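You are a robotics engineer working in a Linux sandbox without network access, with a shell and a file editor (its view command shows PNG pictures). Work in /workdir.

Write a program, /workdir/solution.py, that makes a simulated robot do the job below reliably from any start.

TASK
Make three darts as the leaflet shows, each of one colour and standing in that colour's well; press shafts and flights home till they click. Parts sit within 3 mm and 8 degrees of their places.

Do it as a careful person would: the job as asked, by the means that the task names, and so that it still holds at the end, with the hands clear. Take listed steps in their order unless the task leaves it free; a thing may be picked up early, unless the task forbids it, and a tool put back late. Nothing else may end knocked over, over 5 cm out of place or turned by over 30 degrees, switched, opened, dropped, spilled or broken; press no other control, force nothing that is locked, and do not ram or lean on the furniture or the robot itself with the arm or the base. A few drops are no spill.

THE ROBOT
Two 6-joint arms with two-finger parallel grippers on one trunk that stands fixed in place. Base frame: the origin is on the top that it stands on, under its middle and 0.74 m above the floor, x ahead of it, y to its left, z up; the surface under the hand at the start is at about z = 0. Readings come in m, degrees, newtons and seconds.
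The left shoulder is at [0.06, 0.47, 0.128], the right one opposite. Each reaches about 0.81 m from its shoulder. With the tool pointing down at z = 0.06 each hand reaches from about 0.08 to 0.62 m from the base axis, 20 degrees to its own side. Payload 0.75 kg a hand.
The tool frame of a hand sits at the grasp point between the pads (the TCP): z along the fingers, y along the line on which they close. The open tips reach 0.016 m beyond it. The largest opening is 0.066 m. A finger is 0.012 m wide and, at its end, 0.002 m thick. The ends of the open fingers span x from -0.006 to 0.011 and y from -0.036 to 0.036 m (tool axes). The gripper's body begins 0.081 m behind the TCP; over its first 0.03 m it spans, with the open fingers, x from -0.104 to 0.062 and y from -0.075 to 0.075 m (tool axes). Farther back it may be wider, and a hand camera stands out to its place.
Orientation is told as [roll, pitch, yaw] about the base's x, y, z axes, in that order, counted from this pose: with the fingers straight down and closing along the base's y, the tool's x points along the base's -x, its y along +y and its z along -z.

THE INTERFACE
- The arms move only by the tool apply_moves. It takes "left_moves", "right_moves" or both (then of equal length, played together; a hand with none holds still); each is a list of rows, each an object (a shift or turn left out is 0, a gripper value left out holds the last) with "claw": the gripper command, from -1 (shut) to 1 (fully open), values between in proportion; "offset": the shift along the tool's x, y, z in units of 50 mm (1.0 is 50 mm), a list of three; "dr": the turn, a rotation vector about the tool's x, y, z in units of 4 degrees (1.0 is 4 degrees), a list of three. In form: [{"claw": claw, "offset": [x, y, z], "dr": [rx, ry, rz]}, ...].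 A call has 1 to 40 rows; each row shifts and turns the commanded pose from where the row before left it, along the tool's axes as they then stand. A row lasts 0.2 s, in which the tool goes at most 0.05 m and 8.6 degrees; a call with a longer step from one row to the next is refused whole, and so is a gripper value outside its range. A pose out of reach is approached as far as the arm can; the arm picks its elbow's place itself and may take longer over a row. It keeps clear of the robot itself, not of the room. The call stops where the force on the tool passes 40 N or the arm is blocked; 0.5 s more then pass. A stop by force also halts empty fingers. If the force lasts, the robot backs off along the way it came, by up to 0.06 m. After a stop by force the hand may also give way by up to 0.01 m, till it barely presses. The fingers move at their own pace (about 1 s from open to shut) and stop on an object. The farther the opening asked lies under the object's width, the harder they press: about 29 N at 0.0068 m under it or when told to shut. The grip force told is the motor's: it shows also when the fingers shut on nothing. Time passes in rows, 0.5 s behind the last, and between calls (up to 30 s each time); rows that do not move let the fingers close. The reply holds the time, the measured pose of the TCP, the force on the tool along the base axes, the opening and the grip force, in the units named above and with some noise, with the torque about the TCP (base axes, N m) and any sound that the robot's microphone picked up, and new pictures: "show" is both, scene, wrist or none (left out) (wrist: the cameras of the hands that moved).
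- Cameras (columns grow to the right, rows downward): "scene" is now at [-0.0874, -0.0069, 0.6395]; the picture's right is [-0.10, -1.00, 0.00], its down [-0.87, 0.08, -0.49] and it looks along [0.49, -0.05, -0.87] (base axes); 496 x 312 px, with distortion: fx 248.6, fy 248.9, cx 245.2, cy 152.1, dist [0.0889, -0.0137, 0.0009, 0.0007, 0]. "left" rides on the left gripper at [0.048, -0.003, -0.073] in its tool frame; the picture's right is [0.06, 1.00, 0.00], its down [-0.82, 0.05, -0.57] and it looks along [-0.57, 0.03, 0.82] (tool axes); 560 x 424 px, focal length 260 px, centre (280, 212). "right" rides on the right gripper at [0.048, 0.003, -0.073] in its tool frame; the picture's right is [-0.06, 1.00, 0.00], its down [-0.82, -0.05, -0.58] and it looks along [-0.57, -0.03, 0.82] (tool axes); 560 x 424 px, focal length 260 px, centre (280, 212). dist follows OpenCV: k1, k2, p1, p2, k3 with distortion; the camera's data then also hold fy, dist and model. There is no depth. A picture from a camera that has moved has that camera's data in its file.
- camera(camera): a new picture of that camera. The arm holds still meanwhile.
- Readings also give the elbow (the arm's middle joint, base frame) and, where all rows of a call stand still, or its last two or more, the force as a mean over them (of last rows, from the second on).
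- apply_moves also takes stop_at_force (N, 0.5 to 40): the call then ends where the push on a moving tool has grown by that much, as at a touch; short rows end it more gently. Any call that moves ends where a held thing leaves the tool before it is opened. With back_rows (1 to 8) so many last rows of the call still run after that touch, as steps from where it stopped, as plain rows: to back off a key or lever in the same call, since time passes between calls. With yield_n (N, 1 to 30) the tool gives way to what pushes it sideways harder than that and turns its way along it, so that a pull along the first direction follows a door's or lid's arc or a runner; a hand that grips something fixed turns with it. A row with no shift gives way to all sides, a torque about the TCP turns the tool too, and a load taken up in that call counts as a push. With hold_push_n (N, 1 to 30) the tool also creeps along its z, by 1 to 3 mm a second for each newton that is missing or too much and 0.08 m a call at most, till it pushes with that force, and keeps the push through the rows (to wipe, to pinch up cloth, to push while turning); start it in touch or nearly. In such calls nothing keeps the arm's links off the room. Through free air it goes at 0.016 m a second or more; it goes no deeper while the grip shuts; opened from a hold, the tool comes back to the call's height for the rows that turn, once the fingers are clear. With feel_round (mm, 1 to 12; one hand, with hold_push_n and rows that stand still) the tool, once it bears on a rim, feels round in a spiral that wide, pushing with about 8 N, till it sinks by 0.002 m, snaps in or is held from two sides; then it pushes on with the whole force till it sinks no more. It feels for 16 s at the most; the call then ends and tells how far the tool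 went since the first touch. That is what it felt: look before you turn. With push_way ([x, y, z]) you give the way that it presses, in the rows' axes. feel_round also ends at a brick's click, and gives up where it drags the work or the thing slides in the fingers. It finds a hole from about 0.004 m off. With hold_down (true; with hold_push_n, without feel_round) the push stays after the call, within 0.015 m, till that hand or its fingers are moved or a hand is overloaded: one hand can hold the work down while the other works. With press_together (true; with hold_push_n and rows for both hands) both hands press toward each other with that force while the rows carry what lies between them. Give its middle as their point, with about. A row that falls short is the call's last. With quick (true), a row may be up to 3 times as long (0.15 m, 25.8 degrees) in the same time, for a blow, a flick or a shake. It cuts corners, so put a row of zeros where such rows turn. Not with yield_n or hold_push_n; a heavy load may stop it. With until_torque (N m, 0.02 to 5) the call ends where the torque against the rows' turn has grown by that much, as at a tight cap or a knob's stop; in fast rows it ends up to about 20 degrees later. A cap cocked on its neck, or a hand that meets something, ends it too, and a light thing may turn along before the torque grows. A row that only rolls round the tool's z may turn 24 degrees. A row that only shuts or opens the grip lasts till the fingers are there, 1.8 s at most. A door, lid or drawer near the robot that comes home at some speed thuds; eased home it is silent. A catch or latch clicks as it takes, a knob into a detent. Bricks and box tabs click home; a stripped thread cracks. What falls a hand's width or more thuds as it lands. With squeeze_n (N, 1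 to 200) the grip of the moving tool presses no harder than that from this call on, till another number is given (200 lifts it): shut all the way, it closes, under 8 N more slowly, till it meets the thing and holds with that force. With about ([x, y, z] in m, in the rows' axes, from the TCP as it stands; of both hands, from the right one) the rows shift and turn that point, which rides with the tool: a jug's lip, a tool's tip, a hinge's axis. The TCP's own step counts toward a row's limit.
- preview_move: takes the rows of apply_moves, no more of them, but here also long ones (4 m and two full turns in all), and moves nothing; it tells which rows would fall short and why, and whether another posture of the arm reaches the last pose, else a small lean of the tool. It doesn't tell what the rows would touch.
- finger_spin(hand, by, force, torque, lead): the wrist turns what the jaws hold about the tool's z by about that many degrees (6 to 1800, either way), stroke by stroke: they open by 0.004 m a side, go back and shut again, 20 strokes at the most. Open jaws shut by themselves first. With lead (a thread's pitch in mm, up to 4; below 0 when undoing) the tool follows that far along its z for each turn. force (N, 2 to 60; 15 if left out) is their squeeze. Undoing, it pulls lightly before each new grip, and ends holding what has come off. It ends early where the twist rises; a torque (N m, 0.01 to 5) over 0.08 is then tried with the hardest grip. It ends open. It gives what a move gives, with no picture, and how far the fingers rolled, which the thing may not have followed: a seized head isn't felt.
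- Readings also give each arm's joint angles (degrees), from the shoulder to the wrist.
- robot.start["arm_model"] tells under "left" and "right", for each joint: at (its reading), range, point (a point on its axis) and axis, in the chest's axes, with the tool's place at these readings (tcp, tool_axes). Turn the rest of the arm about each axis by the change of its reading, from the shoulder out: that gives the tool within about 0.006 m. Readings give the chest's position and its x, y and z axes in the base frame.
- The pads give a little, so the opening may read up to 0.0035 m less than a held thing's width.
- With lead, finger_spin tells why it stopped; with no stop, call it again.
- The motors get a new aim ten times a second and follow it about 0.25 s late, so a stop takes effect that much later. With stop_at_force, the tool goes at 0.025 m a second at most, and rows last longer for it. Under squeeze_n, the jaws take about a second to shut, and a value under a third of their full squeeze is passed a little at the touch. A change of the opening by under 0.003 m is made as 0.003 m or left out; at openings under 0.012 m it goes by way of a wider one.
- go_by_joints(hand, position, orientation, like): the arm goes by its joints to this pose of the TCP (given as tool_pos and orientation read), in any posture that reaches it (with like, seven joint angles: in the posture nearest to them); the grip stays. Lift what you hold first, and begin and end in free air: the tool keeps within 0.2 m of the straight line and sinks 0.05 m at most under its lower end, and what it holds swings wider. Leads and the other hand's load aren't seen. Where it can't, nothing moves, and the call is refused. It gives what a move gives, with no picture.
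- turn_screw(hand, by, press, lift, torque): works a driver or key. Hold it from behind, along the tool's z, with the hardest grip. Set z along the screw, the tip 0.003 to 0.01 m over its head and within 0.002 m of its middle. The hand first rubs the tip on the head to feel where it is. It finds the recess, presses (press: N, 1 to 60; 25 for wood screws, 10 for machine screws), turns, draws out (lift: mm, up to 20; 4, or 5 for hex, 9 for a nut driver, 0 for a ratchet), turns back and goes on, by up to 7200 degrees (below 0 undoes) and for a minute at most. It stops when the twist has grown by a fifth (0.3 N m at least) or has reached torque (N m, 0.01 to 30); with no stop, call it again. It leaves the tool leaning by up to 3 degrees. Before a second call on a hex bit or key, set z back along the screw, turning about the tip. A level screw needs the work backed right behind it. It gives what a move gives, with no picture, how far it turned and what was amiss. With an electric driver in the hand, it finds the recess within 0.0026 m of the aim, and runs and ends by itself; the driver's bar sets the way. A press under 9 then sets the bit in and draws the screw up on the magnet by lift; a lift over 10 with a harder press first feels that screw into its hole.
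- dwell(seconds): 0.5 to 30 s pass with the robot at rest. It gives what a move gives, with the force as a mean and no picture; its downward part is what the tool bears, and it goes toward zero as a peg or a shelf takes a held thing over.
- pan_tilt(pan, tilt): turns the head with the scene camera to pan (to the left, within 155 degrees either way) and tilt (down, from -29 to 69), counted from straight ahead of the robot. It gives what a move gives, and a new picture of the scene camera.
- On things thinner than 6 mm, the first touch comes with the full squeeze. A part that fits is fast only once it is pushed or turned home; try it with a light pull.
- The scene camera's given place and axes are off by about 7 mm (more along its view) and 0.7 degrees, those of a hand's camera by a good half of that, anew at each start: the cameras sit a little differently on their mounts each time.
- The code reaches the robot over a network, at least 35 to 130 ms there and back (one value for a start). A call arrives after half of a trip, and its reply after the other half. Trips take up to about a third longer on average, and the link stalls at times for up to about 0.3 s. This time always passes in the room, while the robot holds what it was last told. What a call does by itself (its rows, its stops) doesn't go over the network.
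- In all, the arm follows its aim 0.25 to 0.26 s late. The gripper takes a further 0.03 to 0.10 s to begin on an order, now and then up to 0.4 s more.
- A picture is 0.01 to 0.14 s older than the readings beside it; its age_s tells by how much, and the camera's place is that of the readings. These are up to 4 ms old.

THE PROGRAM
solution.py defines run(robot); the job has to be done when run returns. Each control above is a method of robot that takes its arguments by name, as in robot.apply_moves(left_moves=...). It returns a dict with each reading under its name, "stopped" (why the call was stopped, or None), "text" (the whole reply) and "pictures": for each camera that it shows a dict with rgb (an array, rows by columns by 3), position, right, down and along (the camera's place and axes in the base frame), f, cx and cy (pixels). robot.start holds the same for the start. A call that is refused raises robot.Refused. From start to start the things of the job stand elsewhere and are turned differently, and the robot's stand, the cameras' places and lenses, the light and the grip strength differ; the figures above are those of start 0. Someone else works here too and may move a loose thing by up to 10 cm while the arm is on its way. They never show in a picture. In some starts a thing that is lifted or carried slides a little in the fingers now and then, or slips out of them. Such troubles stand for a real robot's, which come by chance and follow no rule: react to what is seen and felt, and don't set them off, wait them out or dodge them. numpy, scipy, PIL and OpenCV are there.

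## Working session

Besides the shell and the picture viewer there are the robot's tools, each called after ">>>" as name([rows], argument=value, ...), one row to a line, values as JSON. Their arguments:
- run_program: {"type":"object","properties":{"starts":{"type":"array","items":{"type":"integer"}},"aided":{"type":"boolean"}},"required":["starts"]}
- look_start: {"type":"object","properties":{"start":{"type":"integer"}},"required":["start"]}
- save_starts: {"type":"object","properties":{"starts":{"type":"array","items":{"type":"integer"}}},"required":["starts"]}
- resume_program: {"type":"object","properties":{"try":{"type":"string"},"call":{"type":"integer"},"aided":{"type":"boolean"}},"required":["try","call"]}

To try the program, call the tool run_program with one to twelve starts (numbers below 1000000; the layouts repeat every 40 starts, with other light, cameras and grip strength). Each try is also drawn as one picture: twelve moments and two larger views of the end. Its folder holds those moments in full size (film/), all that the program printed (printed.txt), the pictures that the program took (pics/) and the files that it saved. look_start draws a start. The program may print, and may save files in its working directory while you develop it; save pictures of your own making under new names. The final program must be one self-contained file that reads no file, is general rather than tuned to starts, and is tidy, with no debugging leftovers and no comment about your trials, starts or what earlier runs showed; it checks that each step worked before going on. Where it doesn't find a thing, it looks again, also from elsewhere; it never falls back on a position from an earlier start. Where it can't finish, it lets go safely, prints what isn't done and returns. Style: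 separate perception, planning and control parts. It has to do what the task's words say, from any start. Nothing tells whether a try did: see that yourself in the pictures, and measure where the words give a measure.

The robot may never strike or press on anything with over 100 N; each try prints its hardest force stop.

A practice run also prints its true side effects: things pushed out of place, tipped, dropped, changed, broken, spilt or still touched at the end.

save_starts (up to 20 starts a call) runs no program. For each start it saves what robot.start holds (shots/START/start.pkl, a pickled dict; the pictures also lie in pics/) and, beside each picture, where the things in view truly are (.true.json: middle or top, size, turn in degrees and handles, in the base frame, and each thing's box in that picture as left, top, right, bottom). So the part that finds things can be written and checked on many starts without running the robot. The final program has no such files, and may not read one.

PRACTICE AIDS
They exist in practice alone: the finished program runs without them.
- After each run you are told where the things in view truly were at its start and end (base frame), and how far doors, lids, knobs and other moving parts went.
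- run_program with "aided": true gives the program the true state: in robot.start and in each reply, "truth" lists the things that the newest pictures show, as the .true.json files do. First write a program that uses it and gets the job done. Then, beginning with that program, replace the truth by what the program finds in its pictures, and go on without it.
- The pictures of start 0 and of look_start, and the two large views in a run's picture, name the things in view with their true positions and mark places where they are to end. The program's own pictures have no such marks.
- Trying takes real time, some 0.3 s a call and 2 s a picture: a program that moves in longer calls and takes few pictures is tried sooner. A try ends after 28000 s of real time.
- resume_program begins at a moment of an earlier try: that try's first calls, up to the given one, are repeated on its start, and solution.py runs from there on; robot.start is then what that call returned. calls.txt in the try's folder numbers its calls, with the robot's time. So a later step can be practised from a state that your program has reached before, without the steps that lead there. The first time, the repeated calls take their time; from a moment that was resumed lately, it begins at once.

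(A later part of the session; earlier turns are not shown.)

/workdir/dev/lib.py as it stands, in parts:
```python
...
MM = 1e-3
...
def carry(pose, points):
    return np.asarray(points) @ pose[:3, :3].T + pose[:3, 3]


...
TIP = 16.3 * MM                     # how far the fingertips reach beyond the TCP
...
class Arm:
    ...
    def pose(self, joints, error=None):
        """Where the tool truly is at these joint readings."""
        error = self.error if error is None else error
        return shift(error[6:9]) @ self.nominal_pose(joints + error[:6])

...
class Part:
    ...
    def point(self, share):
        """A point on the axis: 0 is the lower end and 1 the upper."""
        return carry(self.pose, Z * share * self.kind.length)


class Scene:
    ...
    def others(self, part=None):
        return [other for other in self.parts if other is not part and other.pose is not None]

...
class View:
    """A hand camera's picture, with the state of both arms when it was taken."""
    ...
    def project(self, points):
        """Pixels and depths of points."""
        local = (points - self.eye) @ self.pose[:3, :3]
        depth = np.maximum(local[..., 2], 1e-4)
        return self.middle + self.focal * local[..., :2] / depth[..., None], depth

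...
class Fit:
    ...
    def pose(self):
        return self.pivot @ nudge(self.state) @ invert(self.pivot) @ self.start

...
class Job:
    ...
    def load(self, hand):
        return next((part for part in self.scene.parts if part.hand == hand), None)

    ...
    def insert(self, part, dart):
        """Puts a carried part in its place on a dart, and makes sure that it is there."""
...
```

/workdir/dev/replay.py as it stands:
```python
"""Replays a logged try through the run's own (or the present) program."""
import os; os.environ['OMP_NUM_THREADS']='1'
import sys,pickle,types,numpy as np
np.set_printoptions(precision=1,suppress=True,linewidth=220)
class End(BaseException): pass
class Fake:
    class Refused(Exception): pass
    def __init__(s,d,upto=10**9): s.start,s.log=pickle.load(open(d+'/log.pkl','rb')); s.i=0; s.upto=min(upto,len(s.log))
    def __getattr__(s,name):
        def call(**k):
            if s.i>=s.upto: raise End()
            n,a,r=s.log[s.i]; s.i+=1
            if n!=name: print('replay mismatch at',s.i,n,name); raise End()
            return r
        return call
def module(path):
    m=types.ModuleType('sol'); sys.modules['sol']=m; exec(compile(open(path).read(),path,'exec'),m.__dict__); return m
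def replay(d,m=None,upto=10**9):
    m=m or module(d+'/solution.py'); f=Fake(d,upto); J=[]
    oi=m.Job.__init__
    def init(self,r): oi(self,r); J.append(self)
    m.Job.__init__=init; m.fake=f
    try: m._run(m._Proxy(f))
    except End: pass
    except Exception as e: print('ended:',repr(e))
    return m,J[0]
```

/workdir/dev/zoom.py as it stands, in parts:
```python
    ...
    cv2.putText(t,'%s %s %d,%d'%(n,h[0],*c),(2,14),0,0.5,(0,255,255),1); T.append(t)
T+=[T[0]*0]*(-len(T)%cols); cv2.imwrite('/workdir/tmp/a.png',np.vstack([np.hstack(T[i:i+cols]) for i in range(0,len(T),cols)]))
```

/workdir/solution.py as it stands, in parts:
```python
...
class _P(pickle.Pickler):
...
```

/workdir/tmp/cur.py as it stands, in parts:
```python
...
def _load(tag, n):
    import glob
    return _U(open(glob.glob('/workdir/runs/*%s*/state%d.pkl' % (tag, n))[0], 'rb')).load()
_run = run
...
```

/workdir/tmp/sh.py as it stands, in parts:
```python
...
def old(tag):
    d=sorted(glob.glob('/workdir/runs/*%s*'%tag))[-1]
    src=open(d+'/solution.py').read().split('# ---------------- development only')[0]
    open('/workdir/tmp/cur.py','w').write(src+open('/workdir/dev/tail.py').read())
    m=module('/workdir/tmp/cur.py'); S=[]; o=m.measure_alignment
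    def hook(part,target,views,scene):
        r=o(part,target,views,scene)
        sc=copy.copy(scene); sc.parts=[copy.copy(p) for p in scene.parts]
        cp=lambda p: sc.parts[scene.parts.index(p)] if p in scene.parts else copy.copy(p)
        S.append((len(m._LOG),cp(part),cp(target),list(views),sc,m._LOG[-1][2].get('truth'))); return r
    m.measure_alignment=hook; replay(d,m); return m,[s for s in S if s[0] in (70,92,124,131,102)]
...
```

>>> run_program(starts=[0,2,3,6], aided=true)

```text
start 0: the program ran to its end; ended at 962 s after 648 calls; force stops 0; side effects: none; picture: runs/026_start0/film.png
truly, at the start (base frame, m): dart stand middle [0.261, -0.023, 0.016], turned -106.0 degrees; red dart nose middle [0.374, 0.088, 0.014], turned -58.0 degrees; brass collar middle [0.368, -0.278, 0.015], turned -52.0 degrees; blue dart nose middle [0.422, 0.338, 0.023], turned -147.0 degrees; brass collar middle [0.471, -0.266, 0.007], turned 90.0 degrees; green dart nose middle [0.326, 0.34, 0.023], turned 80.0 degrees; brass collar middle [0.283, -0.386, 0.015], turned -54.0 degrees; red dart shaft middle [0.358, 0.17, 0.071], turned -88.0 degrees; red dart flight middle [0.212, -0.213, 0.023], turned -39.0 degrees; blue dart shaft middle [0.354, 0.3, 0.071], turned -88.0 degrees; blue dart flight middle [0.405, -0.164, 0.014], turned -176.0 degrees; green dart shaft middle [0.356, 0.235, 0.071], turned -88.0 degrees; green dart flight middle [0.402, -0.45, 0.014], turned 93.0 degrees; shaft board middle [0.296, 0.233, 0.017], turned -88.0 degrees; dart leaflet middle [0.55, -0.026, 0.133], turned -88.0 degrees; flight board middle [0.311, -0.298, 0.011], turned -88.0 degrees
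truly, at the end (base frame, m): dart stand middle [0.261, -0.023, 0.016], turned -106.0 degrees; red dart nose middle [0.281, 0.049, 0.036], turned -74.0 degrees; brass collar middle [0.24, -0.095, 0.056], turned 71.0 degrees; blue dart nose middle [0.261, -0.023, 0.036], turned -163.0 degrees; brass collar middle [0.282, 0.049, 0.056], turned -111.0 degrees; green dart nose middle [0.241, -0.095, 0.036], turned 62.0 degrees; brass collar middle [0.261, -0.022, 0.056], turned 4.0 degrees; red dart shaft middle [0.281, 0.049, 0.096], turned -45.0 degrees; red dart flight middle [0.278, 0.052, 0.166], turned -139.0 degrees; blue dart shaft middle [0.261, -0.023, 0.096], turned 120.0 degrees; blue dart flight middle [0.264, -0.026, 0.166], turned 43.0 degrees; green dart shaft middle [0.241, -0.095, 0.096], turned 120.0 degrees; green dart flight middle [0.243, -0.091, 0.166], turned 152.0 degrees; flight board middle [0.312, -0.298, 0.011], turned -88.0 degrees; shaft board middle [0.296, 0.233, 0.017], turned -88.0 degrees; dart leaflet middle [0.55, -0.026, 0.133], turned -88.0 degrees
Setback with the red dart: the red nose did not end in its place.
Setback with the red dart: the brass collar cannot be put in place as it is held.
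Setback with the red dart: the brass collar cannot be put in place as it is held.
Setback with the red dart: the brass collar cannot be put in place as it is held.
Setback with the red dart: the brass collar is not where it was.

start 2: the program ran to its end; ended at 1308 s after 926 calls; force stops 0; side effects: none; picture: runs/026_start2/film.png
truly, at the start (base frame, m): dart stand middle [0.248, -0.022, 0.016], turned -83.0 degrees; red dart nose middle [0.38, 0.018, 0.014], turned -21.0 degrees; brass collar middle [0.397, -0.256, 0.015], turned 167.0 degrees; blue dart nose middle [0.489, 0.276, 0.009], turned 98.0 degrees; brass collar middle [0.372, -0.083, 0.006], turned -27.0 degrees; green dart nose middle [0.402, 0.065, 0.014], turned -74.0 degrees; brass collar middle [0.191, -0.311, 0.015], turned 138.0 degrees; red dart shaft middle [0.377, 0.182, 0.071], turned -92.0 degrees; red dart flight middle [0.245, -0.289, 0.023], turned -51.0 degrees; blue dart shaft middle [0.381, 0.311, 0.071], turned -92.0 degrees; blue dart flight middle [0.425, -0.337, 0.023], turned -17.0 degrees; green dart shaft middle [0.379, 0.246, 0.071], turned -92.0 degrees; green dart flight middle [0.252, -0.436, 0.014], turned 26.0 degrees; flight board middle [0.304, -0.283, 0.011], turned -92.0 degrees; shaft board middle [0.319, 0.248, 0.017], turned -92.0 degrees; dart leaflet middle [0.557, -0.025, 0.133], turned -92.0 degrees
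truly, at the end (base frame, m): dart stand middle [0.248, -0.022, 0.016], turned -83.0 degrees; red dart nose middle [0.249, 0.061, 0.046], turned 2.0 degrees; brass collar middle [0.257, -0.097, 0.056], turned -66.0 degrees; blue dart nose middle [0.271, -0.014, 0.045], turned -118.0 degrees; brass collar middle [0.172, -0.071, 0.006], turned 150.0 degrees; green dart nose middle [0.257, -0.097, 0.036], turned -160.0 degrees; brass collar middle [0.146, -0.023, 0.006], turned 83.0 degrees; red dart shaft middle [0.249, 0.061, 0.106], turned -25.0 degrees; red dart flight middle [0.244, -0.29, 0.023], turned -51.0 degrees; blue dart shaft middle [0.324, 0.005, 0.024], turned 66.0 degrees; blue dart flight middle [0.425, -0.338, 0.023], turned -17.0 degrees; green dart shaft middle [0.257, -0.097, 0.096], turned 126.0 degrees; green dart flight middle [0.26, -0.093, 0.166], turned 148.0 degrees; flight board middle [0.303, -0.283, 0.011], turned -92.0 degrees; shaft board middle [0.318, 0.249, 0.017], turned -92.0 degrees; dart leaflet middle [0.557, -0.025, 0.133], turned -92.0 degrees
Setback with the blue dart: the blue shaft is not seen where it should be.
Setback with the blue dart: the blue shaft is not seen where it should be.
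Setback with the blue dart: the blue shaft is not seen where it should be.
Setback with the blue dart: the blue shaft is not seen where it should be.
Setback with the blue dart: the blue shaft is not seen where it should be.
Setback with the blue dart: the blue shaft is not seen where it should be.
Setback with the blue dart: the blue shaft is not seen where it should be.
Setback with the blue dart: the blue shaft is not seen where it should be.
Setback with the red dart: the red shaft is not seen where it should be.
Setback with the red dart: the red shaft is not seen where it should be.
Setback with the red dart: the red shaft is not seen where it should be.
Setback with the red dart: the red shaft is not seen where it should be.
Setback with the red dart: the red shaft is not seen where it should be.
Setback with the red dart: the red shaft is not seen where it should be.
Setback with the red dart: the right hand finds no clear way.
Setback with the red dart: the right hand finds no clear way.
Not done: the red dart still needs its collar.
Not done: the blue dart still needs its collar.

start 3: the program ran to its end; ended at 1521 s after 1029 calls; force stops 0; side effects: none; picture: runs/026_start3/film.png
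truly, at the start (base frame, m): dart stand middle [0.289, -0.007, 0.016], turned -96.0 degrees; red dart nose middle [0.177, 0.062, 0.014], turned -142.0 degrees; blue dart nose middle [0.207, 0.328, 0.023], turned 43.0 degrees; green dart nose middle [0.169, 0.249, 0.009], turned 81.0 degrees; red dart shaft middle [0.396, 0.187, 0.071], turned -90.0 degrees; red dart flight middle [0.183, -0.34, 0.012], turned 35.0 degrees; blue dart shaft middle [0.397, 0.317, 0.071], turned -90.0 degrees; blue dart flight middle [0.346, -0.24, 0.023], turned 47.0 degrees; green dart shaft middle [0.397, 0.252, 0.071], turned -90.0 degrees; green dart flight middle [0.412, 0.029, 0.014], turned -71.0 degrees; shaft board middle [0.336, 0.253, 0.017], turned -90.0 degrees; dart leaflet middle [0.582, -0.014, 0.133], turned -90.0 degrees; flight board middle [0.335, -0.279, 0.011], turned -90.0 degrees
truly, at the end (base frame, m): dart stand middle [0.289, -0.007, 0.016], turned -96.0 degrees; red dart nose middle [0.297, 0.067, 0.036], turned -150.0 degrees; brass collar middle [0.289, -0.007, 0.056], turned -125.0 degrees; blue dart nose middle [0.289, -0.007, 0.036], turned 128.0 degrees; green dart nose middle [0.281, -0.082, 0.036], turned -164.0 degrees; brass collar middle [0.281, -0.082, 0.056], turned -84.0 degrees; red dart shaft middle [0.297, 0.067, 0.096], turned -141.0 degrees; red dart flight middle [0.183, -0.34, 0.012], turned 35.0 degrees; blue dart shaft middle [0.289, -0.007, 0.096], turned -20.0 degrees; blue dart flight middle [0.291, -0.003, 0.166], turned 150.0 degrees; green dart shaft middle [0.281, -0.082, 0.096], turned -159.0 degrees; green dart flight middle [0.281, -0.078, 0.166], turned -176.0 degrees; flight board middle [0.335, -0.279, 0.011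], turned -90.0 degrees; shaft board middle [0.336, 0.253, 0.017], turned -90.0 degrees; dart leaflet middle [0.582, -0.014, 0.133], turned -90.0 degrees
Setback with the green dart: the green nose cannot be put in place as it is held.
Setback with the green dart: the green nose cannot be put in place as it is held.
Setback with the green dart: the green nose cannot be put in place as it is held.
Setback with the green dart: the green nose cannot be put in place as it is held.
Setback with the green dart: the green nose cannot be put in place as it is held.
Setback with the green dart: the green nose cannot be put in place as it is held.
Setback with the red dart: no hand can take the brass collar to its place.
Setback with the red dart: no hand can take the brass collar to its place.
Setback with the red dart: no hand can take the brass collar to its place.
Setback with the red dart: no hand can take the brass collar to its place.
Setback with the red dart: no hand can take the brass collar to its place.
Setback with the red dart: no hand can take the brass collar to its place.
Setback with the red dart: no hand can take the brass collar to its place.
Setback with the red dart: no hand can take the brass collar to its place.
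Not done: the red dart still needs its collar.

start 6: the program ran to its end; ended at 1080 s after 774 calls; force stops 0; side effects: none; picture: runs/026_start6/film.png
truly, at the start (base frame, m): dart stand middle [0.295, -0.024, 0.016], turned -80.0 degrees; red dart nose middle [0.297, 0.393, 0.014], turned -163.0 degrees; brass collar middle [0.404, -0.17, 0.006], turned 142.0 degrees; blue dart nose middle [0.478, 0.212, 0.009], turned 87.0 degrees; brass collar middle [0.348, -0.46, 0.006], turned -112.0 degrees; green dart nose middle [0.408, 0.004, 0.014], turned 75.0 degrees; brass collar middle [0.186, -0.429, 0.007], turned -179.0 degrees; red dart shaft middle [0.36, 0.167, 0.071], turned -89.0 degrees; red dart flight middle [0.195, -0.359, 0.023], turned -73.0 degrees; blue dart shaft middle [0.358, 0.297, 0.071], turned -89.0 degrees; blue dart flight middle [0.428, -0.295, 0.023], turned 93.0 degrees; green dart shaft middle [0.359, 0.232, 0.071], turned -89.0 degrees; green dart flight middle [0.402, -0.088, 0.014], turned 152.0 degrees; shaft board middle [0.299, 0.231, 0.017], turned -89.0 degrees; flight board middle [0.307, -0.3, 0.011], turned -89.0 degrees; dart leaflet middle [0.549, -0.031, 0.133], turned -89.0 degrees
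truly, at the end (base frame, m): dart stand middle [0.295, -0.024, 0.016], turned -80.0 degrees; red dart nose middle [0.281, 0.049, 0.036], turned -152.0 degrees; brass collar middle [0.308, -0.098, 0.056], turned 174.0 degrees; blue dart nose middle [0.549, 0.217, 0.009], turned 89.0 degrees; brass collar middle [0.282, 0.049, 0.056], turned -127.0 degrees; green dart nose middle [0.308, -0.099, 0.036], turned -137.0 degrees; brass collar middle [0.186, -0.429, 0.007], turned -179.0 degrees; red dart shaft middle [0.281, 0.049, 0.096], turned 130.0 degrees; red dart flight middle [0.286, 0.05, 0.166], turned 99.0 degrees; blue dart shaft middle [0.358, 0.297, 0.071], turned -89.0 degrees; blue dart flight middle [0.429, -0.292, 0.023], turned 93.0 degrees; green dart shaft middle [0.308, -0.099, 0.096], turned -94.0 degrees; green dart flight middle [0.312, -0.101, 0.166], turned 57.0 degrees; flight board middle [0.309, -0.298, 0.011], turned -89.0 degrees; shaft board middle [0.298, 0.231, 0.017], turned -89.0 degrees; dart leaflet middle [0.55, -0.031, 0.133], turned -89.0 degrees
Setback with the blue dart: the blue nose is not where it was.
Setback with the blue dart: no hand can take the blue nose to its place.
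Setback with the blue dart: no hand can take the blue nose to its place.
Setback with the blue dart: no hand can take the blue nose to its place.
Setback with the blue dart: no hand can take the blue nose to its place.
Setback with the blue dart: no hand can take the blue nose to its place.
Setback with the blue dart: no hand can take the blue nose to its place.
Setback with the blue dart: no hand can take the blue nose to its place.
Setback with the red dart: the brass collar is not where it was.
Not done: the blue dart still needs its nose.
```

```bash
cd /workdir && cat > dev/k.sh <<'EOF'
#!/bin/bash
# key lines of a run's trace between two call numbers; optional extra regex
d=$(ls -d /workdir/runs/*${1} | tail -1)
awk -v a=${2:-0} -v b=${3:-99999} '$1+0>=a && $1+0<=b' $d/trace.txt | grep -E " by |DETOUR|SETBACK|JAM|NOCLICK|search|inspect|review|Traceback|Error|cpu ${4:+|$4}" | cut -c1-${W:-150}
EOF
chmod +x dev/k.sh; dev/k.sh 026_start2 0 480; echo; dev/k.sh 026_start0
```

```text
  55  61.0 green nose by left cost 0.0 tilt 24.00
  72  94.4   JAM green nose
  94 120.8   inspect blue nose [1.  0.2 0. ] | err [-5.4 -0.9 -0.2] t90
  94 120.8 blue nose by left cost 4.4 tilt 64.00
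 117 156.0 red nose by left cost 0.0 tilt 12.00
 148 200.8 green shaft by left cost 0.7 tilt 24.00
 185 258.7 blue shaft by left cost 0.4 tilt 12.00
 212 299.9 red shaft by left cost 0.2 tilt 0.00
 241 338.5   inspect brass collar [0. 0. 1.] | err [-4.9 -0.9 -0.9] t0
 241 338.5 brass collar by right cost 2.0 tilt 34.00
 270 391.5 brass collar by right cost 2.2 tilt 0.00
 298 440.6   JAM brass collar
 307 455.2 SETBACK blue collar the blue shaft is not seen where it should be
 339 493.5 SETBACK blue collar the blue shaft is not seen where it should be
 388 556.0 SETBACK blue collar the blue shaft is not seen where it should be
 401 577.9   search brass collar [167.3 -73.8  25. ] 1 [167.1 -72.4   5.5] None
 401 577.9 brass collar by right cost 2.2 tilt 0.00
 414 601.6 SETBACK blue collar the blue shaft is not seen where it should be
 456 658.1 SETBACK blue collar the blue shaft is not seen where it should be
cpu 102 s, clock 1308

  55  63.9 green nose by left cost 0.0 tilt 24.00
  79 106.9 blue nose by left cost 0.0 tilt 0.00
 108 153.0 red nose by left cost 0.0 tilt 12.00
 134 193.5 SETBACK red nose the red nose did not end in its place
 190 265.0 red nose by left cost 0.0 tilt 12.00
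 223 311.4 green shaft by left cost 0.8 tilt 24.00
 259 374.6 blue shaft by left cost 0.4 tilt 12.00
 296 436.1 red shaft by left cost 0.3 tilt 0.00
 330 487.6   inspect brass collar [ 0.2  1.  -0. ] | err [-2.2 -5.6  0.3] t90
 330 487.6 brass collar by right cost 2.5 tilt 0.00
 366 547.5 brass collar by right cost 1.9 tilt 44.00
 397 595.0 brass collar by right cost 8.5 tilt 44.00
 418 629.6 SETBACK red collar the brass collar cannot be put in place as it is held
 448 667.5 SETBACK red collar the brass collar cannot be put in place as it is held
 478 704.3 SETBACK red collar the brass collar cannot be put in place as it is held
 491 721.2   search brass collar [ 317.6 -128.7   25. ] 1 [ 314.9 -123.3    7.2] None
 494 726.3   inspect brass collar [0.9 0.5 0. ] | err [-0.3 -3.5  0.3] t90
 494 726.3 brass collar by right cost 4.9 tilt 76.00
 497 732.8 SETBACK red collar the brass collar is not where it was
 502 737.4   search brass collar [ 314.7 -123.5   25. ] 1 [394.9 -74.2   7.2] None
 505 741.4   inspect brass collar [ 0.9  0.4 -0. ] | err [ 0.3 -4.2  0.1] t90
 505 741.4 brass collar by right cost 5.5 tilt 64.00
 535 784.1 green flight by right cost 3.2 tilt 54.00
 564 830.1 blue flight by left cost 2.6 tilt 44.00
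 599 885.4 red flight DETOUR 10.10
 616 908.9   search red flight [ 295.4 -248.6   33.5] 1 [ 282.7 -273.3   18.5] None
 616 908.9 red flight by right cost 2.7 tilt 44.00
cpu 56 s, clock 962
```

```bash
cd /workdir && W=175 dev/k.sh 026_start2 270 310 'line up| in |grip|corr'; echo; W=175 dev/k.sh 026_start2 60 92 'line up| in |placed'; echo; W=175 dev/k.sh 026_start0 115 190 'line up| in |placed'
```

```text
 270 391.5 brass collar by right cost 2.2 tilt 0.00
 275 405.8   pick correction [-0.3 -0.2  0.1] [ 0.2 -0.3  0. ]
 279 411.9   grip 13.70 33.40
 290 428.2   line up [ 1.2  3.1 31.1] lean 0.6 sd [0.2 0.4] | err [-4.6 -2.3  0.5] t10 | err [-4.6 -2.1 -0.2] t0 REL [ 0.  -0.2  0.6]
 295 436.7   line up [-0.3 -0.2  4.7] lean 0.2 sd [0.1 0.3] | err [-5.2 -2.4  0.9] t10 | err [-4.6 -1.9 -0.3] t0 REL [-0.5 -0.4  1.2]
 295 436.7    in [-0.3 -0.2  4.7] [4.1, 7.4, 1.5] None
 296 438.2    in [-0.3  0.5 -5.7] [7.6, 12.5, 3.2] None
 297 439.4    in [-0.7  0.2 -6.9] [6.0, 11.5, 4.8] None
 298 440.6    in [-0.5  0.4 -8.2] [4.8, 10.0, 9.3] None
 298 440.6    in [-0.5  0.4 -8.2] [4.8, 10.0, 9.3] None
 298 440.6   JAM brass collar
 307 455.2 SETBACK blue collar the blue shaft is not seen where it should be

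  67  86.3   line up [ 1.8  1.1 32.9] lean 1.3 sd [0.1 0.2] | err [-5.4 -1.1 -0.3] t2 | err [-5.3 -2.1 -0.2] t0 REL [-0.1  1.  -0.1]
  71  92.9   line up [-0.4 -0.4  5.3] lean 0.2 sd [0.1 0.2] | err [-5.5 -1.   0.6] t3 | err [-5.3 -2.2  0.2] t0 REL [-0.2  1.2  0.4]
  71  92.9    in [-0.4 -0.4  5.3] [1.2, -1.5, 2.5] None
  72  94.4    in [-0.1 -1.6 -1.3] [3.3, -5.0, 11.1] None
  72  94.4    in [-0.1 -1.6 -1.3] [3.3, -5.0, 11.1] None
  72  94.4   JAM green nose
  79  99.7   line up [ 1.   0.8 28.2] lean 0.7 sd [0.1 0.2] | err [-5.1 -0.9  0.2] t3 | err [-5.2 -2.1 -0. ] t0 REL [0.1 1.2 0.3]
  83 106.2   line up [-0.1  0.1  5. ] lean 0.2 sd [0.1 0.2] | err [-5.1 -1.4  0.3] t2 | err [-5.1 -2.1  0.3] t0 REL [ 0.   0.7 -0. ]
  83 106.2    in [-0.1  0.1  5. ] [0.1, 0.0, 1.8] None
  84 107.6    in [-0.2 -0.8 -2.3] [0.3, -1.5, 2.6] None
  85 108.6    in [-0.4  0.3 -6.1] [-0.3, 0.0, 2.7] None
  86 109.6    in [-0.3  0.1 -8.4] [1.7, -2.2, 3.1] None
  87 110.6    in [-0.4 -0.4 -9.7] [0.4, -0.1, 6.0] None
  87 110.6    in [-0.4 -0.4 -9.7] [0.4, -0.1, 6.0] None
  91 114.6   placed green nose green  | err [-4.7 -1.1  0.1] t0 | err [-5.1 -2.1  0.3] t0 REL [ 0.4  1.  -0.2]

 120 173.2   line up [-2.  -2.  32.5] lean 0.0 sd [0.3 0.4] | err [ 0.1 -2.2  0.5] t2 | err [ 0.4 -3.4  0. ] t0 REL [-0.4  1.2  0.5]
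 127 185.6   line up [ 0.1 -0.6  3.9] lean 0.8 sd [0.3 0.4] | err [-0.4 -2.2  0.7] t2 | err [-0.1 -2.9 -0.2] t0 REL [-0.3  0.6  0.9]
 127 185.6    in [ 0.1 -0.6  3.9] [0.6, -0.2, 2.8] None
 128 187.2    in [-0.7 -1.  -3.3] [0.5, -0.7, 2.9] None
 129 188.2    in [-0.7 -0.9 -5.1] [0.6, -0.5, 4.0] None
 130 189.3    in [-1.1 -0.  -8.9] [1.5, -2.7, 6.4] None
 130 189.3    in [-1.1 -0.  -8.9] [1.5, -2.7, 6.4] None
 134 193.5   placed red nose None  | err [ 0.8 -1.2 -0.8] t0 | err [-0.1 -2.9 -0.2] t0 REL [ 0.9  1.6 -0.7]
 134 193.5 SETBACK red nose the red nose did not end in its place
 190 265.0 red nose by left cost 0.0 tilt 12.00
```

```bash
cd /workdir && python - <<'EOF'
import pickle,numpy as np
s,log=pickle.load(open('runs/026_start2/log.pkl','rb'))
for i in range(274,308):
    n,k,r=log[i-1]
    if r.get('truth'): print(i,n,list(r.get('pictures',{})),[(t['name'][:10],t['centre'],t.get('tilt')) for t in r['truth'] if 'collar' in t['name']], r.get('right_opening'))
EOF
W=175 dev/k.sh 026_start2 288 296 'support'; ls runs/026_start2/*.png
```

```text
274 apply_moves [] [('brass coll', [0.257, -0.097, 0.056], 0), ('brass coll', [0.372, -0.083, 0.006], 0), ('brass coll', [0.191, -0.312, 0.015], 0)] 0.0286
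275 apply_moves ['right'] [('brass coll', [0.257, -0.097, 0.056], 0), ('brass coll', [0.372, -0.083, 0.006], 0), ('brass coll', [0.191, -0.312, 0.015], 0)] 0.0286
276 apply_moves [] [('brass coll', [0.257, -0.097, 0.056], 0), ('brass coll', [0.372, -0.083, 0.006], 0), ('brass coll', [0.191, -0.312, 0.015], 0)] 0.0286
277 apply_moves [] [('brass coll', [0.257, -0.097, 0.056], 0), ('brass coll', [0.372, -0.083, 0.006], 0), ('brass coll', [0.191, -0.312, 0.015], 0)] 0.0286
278 apply_moves [] [('brass coll', [0.257, -0.097, 0.056], 0), ('brass coll', [0.372, -0.083, 0.006], 0), ('brass coll', [0.191, -0.312, 0.015], 0)] 0.0286
279 apply_moves [] [('brass coll', [0.257, -0.097, 0.056], 0), ('brass coll', [0.371, -0.082, 0.006], 0), ('brass coll', [0.191, -0.312, 0.015], 0)] 0.0137
280 apply_moves [] [('brass coll', [0.257, -0.097, 0.056], 0), ('brass coll', [0.368, -0.084, 0.032], 1), ('brass coll', [0.191, -0.312, 0.015], 0)] 0.0137
281 preview_move [] [('brass coll', [0.257, -0.097, 0.056], 0), ('brass coll', [0.368, -0.083, 0.032], 1), ('brass coll', [0.191, -0.312, 0.015], 0)] None
282 apply_moves [] [('brass coll', [0.257, -0.097, 0.056], 0), ('brass coll', [0.244, -0.022, 0.19], 2), ('brass coll', [0.191, -0.312, 0.015], 0)] 0.0137
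283 preview_move [] [('brass coll', [0.257, -0.097, 0.056], 0), ('brass coll', [0.245, -0.022, 0.19], 2), ('brass coll', [0.191, -0.312, 0.015], 0)] None
284 apply_moves [] [('brass coll', [0.257, -0.097, 0.056], 0), ('brass coll', [0.245, -0.022, 0.192], 2), ('brass coll', [0.191, -0.312, 0.015], 0)] 0.0137
285 apply_moves ['right', 'left'] [('brass coll', [0.257, -0.097, 0.056], 0), ('brass coll', [0.246, -0.022, 0.192], 2), ('brass coll', [0.191, -0.312, 0.015], 0)] 0.0137
286 preview_move [] [('brass coll', [0.257, -0.097, 0.056], 0), ('brass coll', [0.246, -0.022, 0.192], 2), ('brass coll', [0.191, -0.312, 0.015], 0)] None
287 apply_moves [] [('brass coll', [0.257, -0.097, 0.056], 0), ('brass coll', [0.251, -0.02, 0.192], 10), ('brass coll', [0.191, -0.312, 0.015], 0)] 0.0137
288 preview_move [] [('brass coll', [0.257, -0.097, 0.056], 0), ('brass coll', [0.25, -0.02, 0.192], 10), ('brass coll', [0.191, -0.312, 0.015], 0)] None
289 apply_moves [] [('brass coll', [0.257, -0.097, 0.056], 0), ('brass coll', [0.25, -0.02, 0.192], 10), ('brass coll', [0.191, -0.312, 0.015], 0)] 0.0137
290 apply_moves ['right', 'left'] [('brass coll', [0.257, -0.097, 0.056], 0), ('brass coll', [0.25, -0.02, 0.192], 10), ('brass coll', [0.191, -0.312, 0.015], 0)] 0.0137
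291 apply_moves [] [('brass coll', [0.257, -0.097, 0.056], 0), ('brass coll', [0.251, -0.022, 0.159], 10), ('brass coll', [0.191, -0.312, 0.015], 0)] 0.0137
292 apply_moves [] [('brass coll', [0.257, -0.097, 0.056], 0), ('brass coll', [0.251, -0.024, 0.162], 10), ('brass coll', [0.191, -0.312, 0.015], 0)] 0.0137
293 apply_moves [] [('brass coll', [0.257, -0.097, 0.056], 0), ('brass coll', [0.25, -0.024, 0.167], 10), ('brass coll', [0.191, -0.312, 0.015], 0)] 0.0137
294 apply_moves [] [('brass coll', [0.257, -0.097, 0.056], 0), ('brass coll', [0.249, -0.023, 0.165], 10), ('brass coll', [0.191, -0.312, 0.015], 0)] 0.0137
295 apply_moves ['right', 'left'] [('brass coll', [0.257, -0.097, 0.056], 0), ('brass coll', [0.249, -0.023, 0.165], 10), ('brass coll', [0.191, -0.312, 0.015], 0)] 0.0137
296 apply_moves [] [('brass coll', [0.257, -0.097, 0.056], 0), ('brass coll', [0.249, -0.023, 0.155], 10), ('brass coll', [0.191, -0.312, 0.015], 0)] 0.0137
297 apply_moves [] [('brass coll', [0.257, -0.097, 0.056], 0), ('brass coll', [0.249, -0.023, 0.154], 10), ('brass coll', [0.191, -0.312, 0.015], 0)] 0.0137
298 apply_moves [] [('brass coll', [0.257, -0.097, 0.056], 0), ('brass coll', [0.249, -0.023, 0.152], 9), ('brass coll', [0.191, -0.312, 0.015], 0)] 0.0137
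299 apply_moves [] [('brass coll', [0.257, -0.097, 0.056], 0), ('brass coll', [0.249, -0.022, 0.152], 9), ('brass coll', [0.191, -0.312, 0.015], 0)] 0.0137
300 apply_moves [] [('brass coll', [0.257, -0.097, 0.056], 0), ('brass coll', [0.249, -0.023, 0.174], 9), ('brass coll', [0.191, -0.312, 0.015], 0)] 0.0137
301 preview_move [] [('brass coll', [0.257, -0.097, 0.056], 0), ('brass coll', [0.249, -0.023, 0.175], 9), ('brass coll', [0.191, -0.312, 0.015], 0)] None
302 apply_moves [] [('brass coll', [0.257, -0.097, 0.056], 0), ('brass coll', [0.249, -0.023, 0.175], 9), ('brass coll', [0.191, -0.312, 0.015], 0)] 0.0137
303 preview_move [] [('brass coll', [0.257, -0.097, 0.056], 0), ('brass coll', [0.249, -0.023, 0.175], 9), ('brass coll', [0.191, -0.312, 0.015], 0)] None
304 apply_moves [] [('brass coll', [0.257, -0.097, 0.056], 0), ('brass coll', [0.251, -0.023, 0.189], 10), ('brass coll', [0.191, -0.312, 0.015], 0)] 0.0137
305 preview_move [] [('brass coll', [0.257, -0.097, 0.056], 0), ('brass coll', [0.251, -0.022, 0.189], 10), ('brass coll', [0.191, -0.312, 0.015], 0)] None
306 apply_moves [] [('brass coll', [0.257, -0.097, 0.056], 0), ('brass coll', [0.251, -0.022, 0.19], 10), ('brass coll', [0.191, -0.312, 0.015], 0)] 0.0137
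307 apply_moves ['right', 'left'] [('brass coll', [0.257, -0.097, 0.056], 0), ('brass coll', [0.251, -0.022, 0.19], 10), ('brass coll', [0.191, -0.312, 0.015], 0)] 0.0137
 290 428.2     support brass collar 0.67 [28, 3] [ 0.1 -0.2 -0.6] [-0.1 -0.2  0. ]
 290 428.2     support blue shaft 0.97 [45, 21] [ 1.1 -0.9  0. ] [-0.6  1.6  0. ]
 295 436.7     support brass collar 0.56 [28, 3, 28, 2] [ 0.1 -0.3 -0.3] [-0.2 -0.   0. ]
 295 436.7     support blue shaft 0.97 [44, 20, 45, 19] [ 1.1 -0.8 -0.2] [-0.6  1.6  0. ]
runs/026_start2/film.png
runs/026_start2/tiles0.png
runs/026_start2/tiles1.png
```

```bash
cd /workdir && cat > dev/ov.py <<'EOF'
# usage: ov.py run R S cols call:hand ...  crops centred on the carrying hand's fingertips (carrier = h2 or own)
import sys,pickle,glob,cv2,numpy as np
sys.path.insert(0,'/workdir/dev')
from lib import *
d=sorted(glob.glob('/workdir/runs/*%s'%sys.argv[1]))[-1]; R=int(sys.argv[2]); S=int(sys.argv[3]); cols=int(sys.argv[4])
start,log=pickle.load(open(d+'/log.pkl','rb')); T=[]
import types
class U(pickle.Unpickler):
    def persistent_load(s,n): return None if n=='robot' else globals()[n]
job=U(open(sorted(glob.glob(d+'/state*.pkl'))[0],'rb')).load()[0]
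H={'l':'left','r':'right'}
for a in sys.argv[5:]:
    n,h,c=a.split(':'); v=View(log[int(n)-1][2],H[h],job.arms,job.rig.gains[H[h]]); im=log[int(n)-1][2]['pictures'][H[h]]['rgb'][...,::-1]
    p=carry(v.tools[H[c]],Z*TIP) if c in H else np.array(c.split(','),float)*MM
    c=v.project(p)[0]
    M=np.array([[S,0,(R-c[0])*S],[0,S,(R-c[1])*S]],float); t=cv2.warpAffine(np.ascontiguousarray(im),M,(2*R*S,2*R*S),flags=cv2.INTER_CUBIC)
    cv2.putText(t,'%s %s'%(n,h),(2,14),0,0.5,(0,255,255),1); T.append(t)
T+=[T[0]*0]*(-len(T)%cols); cv2.imwrite('/workdir/tmp/a.png',np.vstack([np.hstack(T[i:i+cols]) for i in range(0,len(T),cols)]))
EOF
python dev/ov.py 026_start2 40 4 4 290:l:r 290:r:r 295:l:r 295:r:r
```

```text
(no output)
```

View /workdir/tmp/a.png

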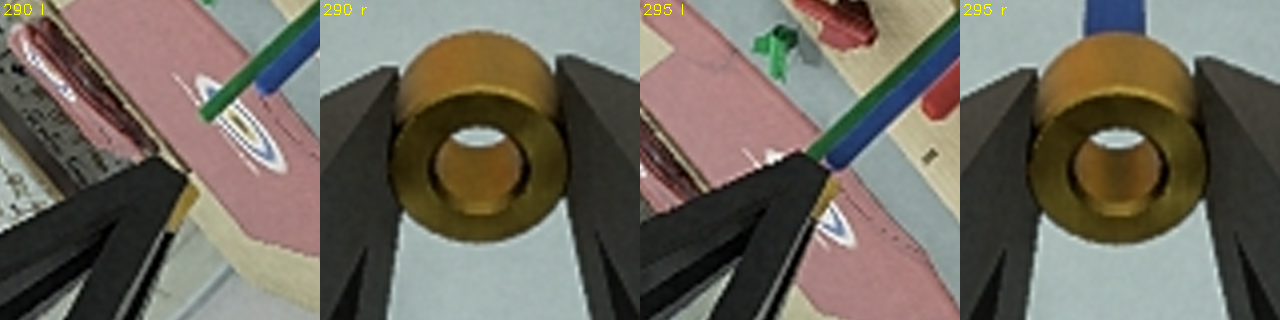

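```bash
cd /workdir && W=175 dev/k.sh 026_start0 397 420 'line up|corr|grip|travel'; echo; W=160 dev/k.sh 026_start3 0 700 | grep -v 'SETBACK green nose the green nose cannot' ; echo; dev/k.sh 026_start6 | grep -v 'no hand can'
```

```text
 397 595.0 brass collar by right cost 8.5 tilt 44.00
 398 595.0   travel right 2 [  2.2  24.3 102.9  52.6  63.3 -94.3]
 400 600.6   pick correction [1.5 1.3 0.5] [-3.7  0.8  7.3]
 405 609.0   grip 11.00 28.80
 407 610.2   travel left 1 [-22. -10.  94.   0.  92.   0.]
 409 613.4   travel right 2 [ 51.7  36.4  51.1  43.3  86.1 102.2]
 411 619.3   travel left 1 [-29.3  25.9  77.3 -52.6 104.   60.1]
 414 623.9   travel right 1 [47.6 25.1 82.2 68.6 64.7 86.8]
 416 625.9   travel left 1 [-35.9  24.8  72.1 -31.   92.3 104.9]
 418 629.6 SETBACK red collar the brass collar cannot be put in place as it is held

  58  71.2   inspect green nose [ 1.  -0.2  0.1] | err [ 2.7 -1.  -0. ] t90
  58  71.2 green nose by left cost 6.9 tilt 64.00
 143 177.9   search green nose [140.9  26.1  25. ] 1 [143.   26.9  14. ] None
 143 177.9 green nose DETOUR None
 224 274.7   search green nose [151.8 149.3  25. ] 1 [149.2 148.8   8.5] None
 227 282.3   inspect green nose [-1.  0. -0.] | err [ 1.2 -0.6 -0.3] t90
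 227 282.3 green nose DETOUR None
 244 306.0   search green nose [142.9 136.7  25. ] 1 [138.9 151.5   8.5] None
 247 309.7   inspect green nose [-0.2  1.   0.1] | err [ 0.8 -1.4 -0.8] t90
 247 309.7 green nose by left cost 3.0 tilt 54.00
 277 355.9 blue nose by left cost 0.0 tilt 12.00
 302 388.4 red nose by left cost 0.0 tilt 0.00
 331 424.7 green shaft by left cost 0.7 tilt 24.00
 363 467.4 blue shaft by left cost 0.4 tilt 12.00
 390 499.0 red shaft by left cost 0.3 tilt 0.00
 421 539.0   inspect brass collar [ 1.  -0.1  0. ] | err [ 0.8 -2.6  0.4] t90
 421 539.0 brass collar by right cost 2.1 tilt 34.00
 457 595.3 brass collar by right cost 2.4 tilt 76.00
 502 660.4 SETBACK red collar no hand can take the brass collar to its place
 558 757.5 SETBACK red collar no hand can take the brass collar to its place
 614 848.8 SETBACK red collar no hand can take the brass collar to its place
 670 940.0 SETBACK red collar no hand can take the brass collar to its place
cpu 503 s, clock 1521

  55  58.3 green nose by right cost 0.0 tilt 24.00
  86 111.5   inspect blue nose [ 1.  -0.1 -0. ] | err [-74.3  -2.2  -0.4] t90
  86 111.5 blue nose DETOUR None
  89 118.6 SETBACK blue nose the blue nose is not where it was
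  94 122.5   search blue nose [474.7 214.8  25. ] 1 [546.  220.3   8.5] None
  97 125.7   inspect blue nose [ 1.  -0.1 -0.1] | err [-1.5  2.9 -1.3] t90
 489 649.7 red nose by left cost 0.0 tilt 0.00
 514 687.0 green shaft by left cost 0.9 tilt 24.00
 560 753.1 red shaft by left cost 0.3 tilt 0.00
 592 799.4   inspect brass collar [-0.  1.  0.] | err [1.5 0.6 0.7] t90
 592 799.4 brass collar by right cost 2.1 tilt 34.00
 628 856.4 brass collar by right cost 2.8 tilt 34.00
 631 865.5 SETBACK red collar the brass collar is not where it was
 636 869.5   search brass collar [ 349.4 -459.1   25. ] 1 False None
 639 872.6   search brass collar [ 349.4 -459.1   25. ] 2 [ 350.1 -458.5    5.7] None
 639 872.6 brass collar by right cost 1.9 tilt 34.00
 678 936.3 green flight by left cost 4.4 tilt 44.00
 714 990.8 red flight DETOUR 22.78
 734 1016.8   search red flight [ 306.3 -254.7   33.5] 1 [ 293.4 -266.5   17.5] None
 734 1016.8 red flight by right cost 4.3 tilt 54.00
cpu 138 s, clock 1080
```

```bash
cd /workdir && cat > dev/st.py <<'EOF'
import sys,pickle,glob,time
sys.path.insert(0,'/workdir/dev')
from lib import *
import lib
np.set_printoptions(precision=1,suppress=True,linewidth=200)
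lib.dbg=lambda *a,**k:None
class U(pickle.Unpickler):
    def persistent_load(s,n): return None if n=='robot' else getattr(lib,n)
def rundir(tag): return sorted(glob.glob('/workdir/runs/*%s'%tag))[-1]
def states(tag): return sorted(int(f.split('state')[-1][:-4]) for f in glob.glob(rundir(tag)+'/state*.pkl'))
def state(tag,n):
    n=max(k for k in states(tag) if k<=n); return U(open(rundir(tag)+'/state%d.pkl'%n,'rb')).load()
def logof(tag): return pickle.load(open(rundir(tag)+'/log.pkl','rb'))[1]
EOF
cd dev; python - <<'EOF'
from st import *
job=state('026_start3',502)[0]
for p in job.scene.others():
    if not p.dart: print(p,p.point(0.5)/MM,p.pose[:3,2])
print([b[:3,3]/MM for b in job.scene.boards])
log=logof('026_start3'); print([t for t in log[500][2]['truth'] if 'collar' in t['name']][-1])
EOF
cd ..; python dev/ov.py 026_start0 60 3 4 400:r:471,-266,7 412:r:r 412:l:r 418:r:r;  W=175 dev/k.sh 026_start3 58 145 'line up|corr|grip|travel' | head -20
```

```text
brass collar [200.4  -5.3   3.9] [-0.  0.  1.]
red flight [ 184.9 -340.7   14. ] [ 0.6 -0.8  0. ]
blue flight [ 345.8 -241.5   24.9] [ 0.7 -0.7  0.1]
green flight [413.3  27.5  17.7] [-0.9 -0.3  0.1]
[array([338. , 251.1,   0. ]), array([ 334.7, -281.1,    0. ])]
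{'name': 'brass collar', 'centre': [0.281, -0.082, 0.056], 'size': [0.015, 0.014, 0.011], 'yaw': -83.0, 'tilt': 0, 'foot_top_z': [0.05, 0.061]}
  58  71.2   inspect green nose [ 1.  -0.2  0.1] | err [ 2.7 -1.  -0. ] t90
  58  71.2 green nose by left cost 6.9 tilt 64.00
  59  71.2   travel left 2 [-51.4   7.4 117.9 -10.9  77.1 -35.3]
  61  79.2   pick correction [-0.  -0.   0.3] [-0.1 -0.3  0. ]
  64  83.2   grip 14.90 32.70
  66  84.3   travel left 2 [-48.9  48.4  62.7 -69.1  76.3 112. ]
  68  89.9   travel right 2 [  26.1   18.3  110.1   54.9   67.2 -122.3]
  70  94.8 SETBACK green nose the green nose cannot be put in place as it is held
  74  97.2   travel right 2 [ 62.   6.  89.   4. 105.  82.]
  77 103.8   travel right 1 [  7.  13.  86.  43. 108. 111.]
  80 107.5   travel right 1 [ 19.  -9. 113.  43. 102. -11.]
  83 112.1   travel right 1 [ 16.  15.  83.  39.  93. -96.]
  86 115.7   travel right 1 [ 11.  -3.  98.   4.  95. -79.]
  89 118.5   travel right 1 [ 30.  -2.  93.  -6.  97. -81.]
  92 120.7   travel right 1 [ 59.  -4.  99. -30.  85. -58.]
  95 123.1   travel right 1 [  39.   -2.  106.  -49.   88. -124.]
  98 126.3   travel right 1 [ 25.   2.  96. -29.  91. -63.]
 100 129.7 SETBACK green nose the green nose cannot be put in place as it is held
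 104 133.0   travel right 1 [ 62.   6.  89.   4. 105.  82.]
 107 137.4   travel right 1 [  7.  13.  86.  43. 108. 111.]Traceback (most recent call last):
  File "/workdir/dev/ov.py", line 13, in <module>
    n,h,c=a.split(':'); v=View(log[int(n)-1][2],H[h],job.arms,job.rig.gains[H[h]]); im=log[int(n)-1][2]['pictures'][H[h]]['rgb'][...,::-1]
                          ~~~~^^^^^^^^^^^^^^^^^^^^^^^^^^^^^^^^^^^^^^^^^^^^^^^^^^^^
  File "/workdir/dev/lib.py", line 513, in __init__
    picture = reply['pictures'][hand]
              ~~~~~~~~~~~~~~~~~^^^^^^
KeyError: 'right'
```

View /workdir/tmp/a.png

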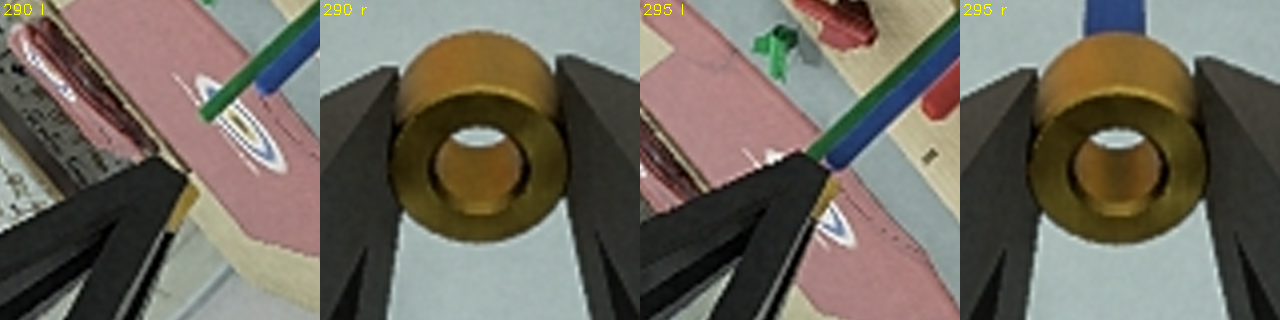

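```bash
cd /workdir && python dev/ov.py 026_start0 50 4 4 400:r:471,-266,7 413:r:r 413:l:r 418:r:r || grep -n "" runs/026_start0/calls.txt | sed -n 405,420p; cd dev; python - <<'EOF'
from st import *
log=logof('026_start0')
for i in range(399,419):
    r=log[i-1][2]
    if r.get('truth'): print(i,list(r.get('pictures',{})),[(t['centre'],t['yaw'],t.get('tilt')) for t in r['truth'] if 'collar' in t['name'] and abs(t['centre'][2]-0.056)>0.002],r.get('right_opening'),r.get('right_contact_force'))
EOF
```

```text
399 [] [([0.471, -0.266, 0.007], 90.0, 90)] 0.0289 [-5.6, -0.8, 2.0]
400 ['right'] [([0.471, -0.266, 0.007], 90.0, 90)] 0.0289 [-6.4, -1.1, 1.2]
401 [] [([0.471, -0.266, 0.007], 90.0, 90)] 0.0289 [-6.7, -0.5, 0.5]
402 [] [([0.471, -0.266, 0.007], 90.0, 90)] 0.0289 [1.6, -0.8, 2.7]
403 [] [([0.471, -0.266, 0.007], 90.0, 90)] 0.0289 [0.8, -0.2, 3.0]
404 [] [([0.471, -0.266, 0.007], 90.0, 90)] 0.0289 [0.8, -1.0, 3.2]
405 [] [([0.473, -0.264, 0.008], 59.0, 95)] 0.011 [-1.4, -1.6, 7.4]
406 [] [([0.471, -0.264, 0.037], 43.0, 104)] 0.0106 [1.0, 1.0, -5.9]
407 [] [([0.471, -0.264, 0.037], 43.0, 104)] None None
408 [] [([0.472, -0.264, 0.039], 43.0, 104)] 0.0106 [1.5, -0.1, -4.7]
409 [] [([0.472, -0.264, 0.039], 43.0, 104)] None None
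410 [] [([0.282, 0.049, 0.191], -45.0, 86)] 0.0106 [-7.5, -8.6, -2.0]
411 [] [([0.282, 0.05, 0.192], -45.0, 87)] None None
412 [] [([0.282, 0.05, 0.191], -45.0, 87)] 0.0106 [-1.6, -3.4, -0.3]
413 ['right', 'left'] [([0.282, 0.05, 0.191], -45.0, 87)] 0.0106 [-2.7, -3.3, 0.4]
414 [] [([0.282, 0.05, 0.191], -45.0, 87)] None None
415 [] [([0.281, 0.048, 0.181], -60.0, 86)] 0.0106 [6.6, 7.9, -1.1]
416 [] [([0.281, 0.048, 0.181], -61.0, 86)] None None
417 [] [([0.281, 0.048, 0.181], -61.0, 86)] 0.0106 [7.2, 7.1, -1.9]
418 ['right', 'left'] [([0.281, 0.048, 0.181], -61.0, 86)] 0.0106 [6.4, 5.5, -1.0]
```

View /workdir/tmp/a.png

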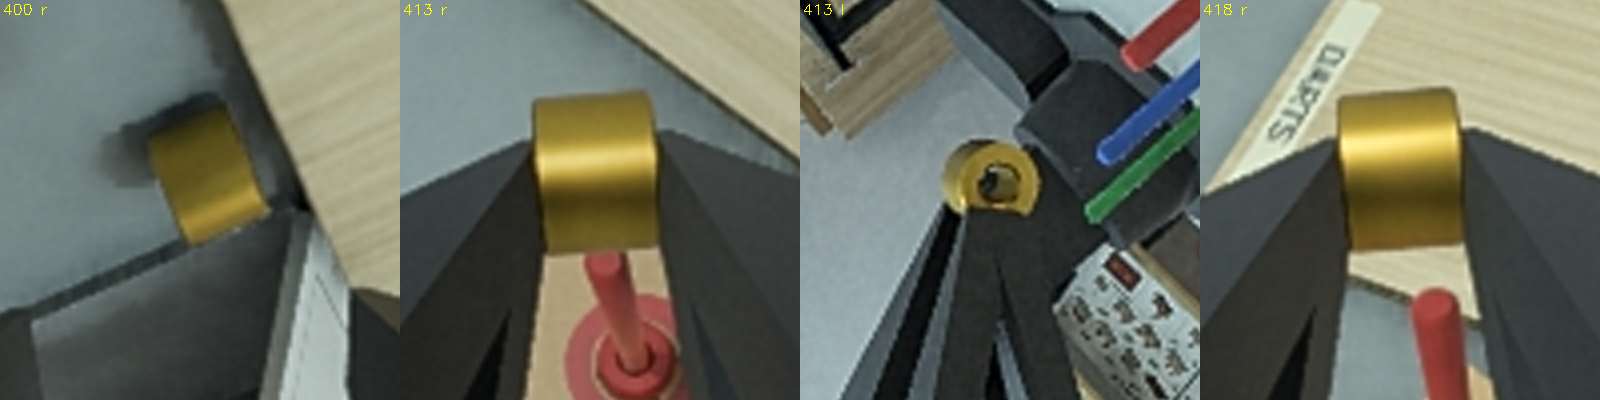

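```bash
cd /workdir && mkdir -p tmp/held && cat > dev/harvest.py <<'EOF'
# harvest.py tag upto : replays a run and dumps the arguments of measure_held and of the seat checks
import sys,glob,copy,pickle
sys.path.insert(0,'/workdir/dev')
from replay import *
tag=sys.argv[1]; d=sorted(glob.glob('/workdir/runs/*%s'%tag))[-1]
m=module(d+'/solution.py')
def dump(kind,*a):
    scene=a[-1]; keep=[p.views for p in scene.parts]
    for p in scene.parts: p.views=[]
    m._P(open('/workdir/tmp/held/%s_%s_%04d.pkl'%(kind,tag,m.fake.i),'wb')).dump(a+(m.fake.log[m.fake.i-1][2].get('truth'),))
    for p,v in zip(scene.parts,keep): p.views=v
mh=m.measure_held; fp=m.find_parts
def mh2(part,views,scene): dump('held',part,views,scene); return mh(part,views,scene)
def fp2(scene,views):
    if len(views)==2 and views[0].hand!=views[1].hand: dump('seat',views,scene)
    return fp(scene,views)
m.measure_held=mh2; m.find_parts=fp2
replay(d,m,int(sys.argv[2]))
EOF
(python dev/harvest.py 026_start0 999; python dev/harvest.py 026_start2 300; python dev/harvest.py 024_start7 345) & (python dev/harvest.py 026_start3 495; python dev/harvest.py 026_start6 999); wait; ls tmp/held | wc -l; du -sh tmp/held runs; df -h /workdir | tail -1
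```

```text
Setback with the green dart: the green nose cannot be put in place as it is held.
Setback with the green dart: the green nose cannot be put in place as it is held.
Setback with the green dart: the green nose cannot be put in place as it is held.
Setback with the green dart: the green nose cannot be put in place as it is held.
Setback with the green dart: the green nose cannot be put in place as it is held.
Setback with the green dart: the green nose cannot be put in place as it is held.
Setback with the red dart: the red nose did not end in its place.
Setback with the red dart: the brass collar cannot be put in place as it is held.
Setback with the red dart: the brass collar cannot be put in place as it is held.
Setback with the red dart: the brass collar cannot be put in place as it is held.
Setback with the red dart: the brass collar is not where it was.
Setback with the blue dart: the blue nose is not where it was.
Setback with the blue dart: no hand can take the blue nose to its place.
Setback with the blue dart: no hand can take the blue nose to its place.
Setback with the blue dart: no hand can take the blue nose to its place.
Setback with the blue dart: no hand can take the blue nose to its place.
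Setback with the blue dart: no hand can take the blue nose to its place.
Setback with the blue dart: no hand can take the blue nose to its place.
Setback with the blue dart: no hand can take the blue nose to its place.
Setback with the red dart: the brass collar is not where it was.
Not done: the blue dart still needs its nose.
73
117M	tmp/held
5.7G	runs
/dev/vda        252G  7.3G   74G   9% /
```

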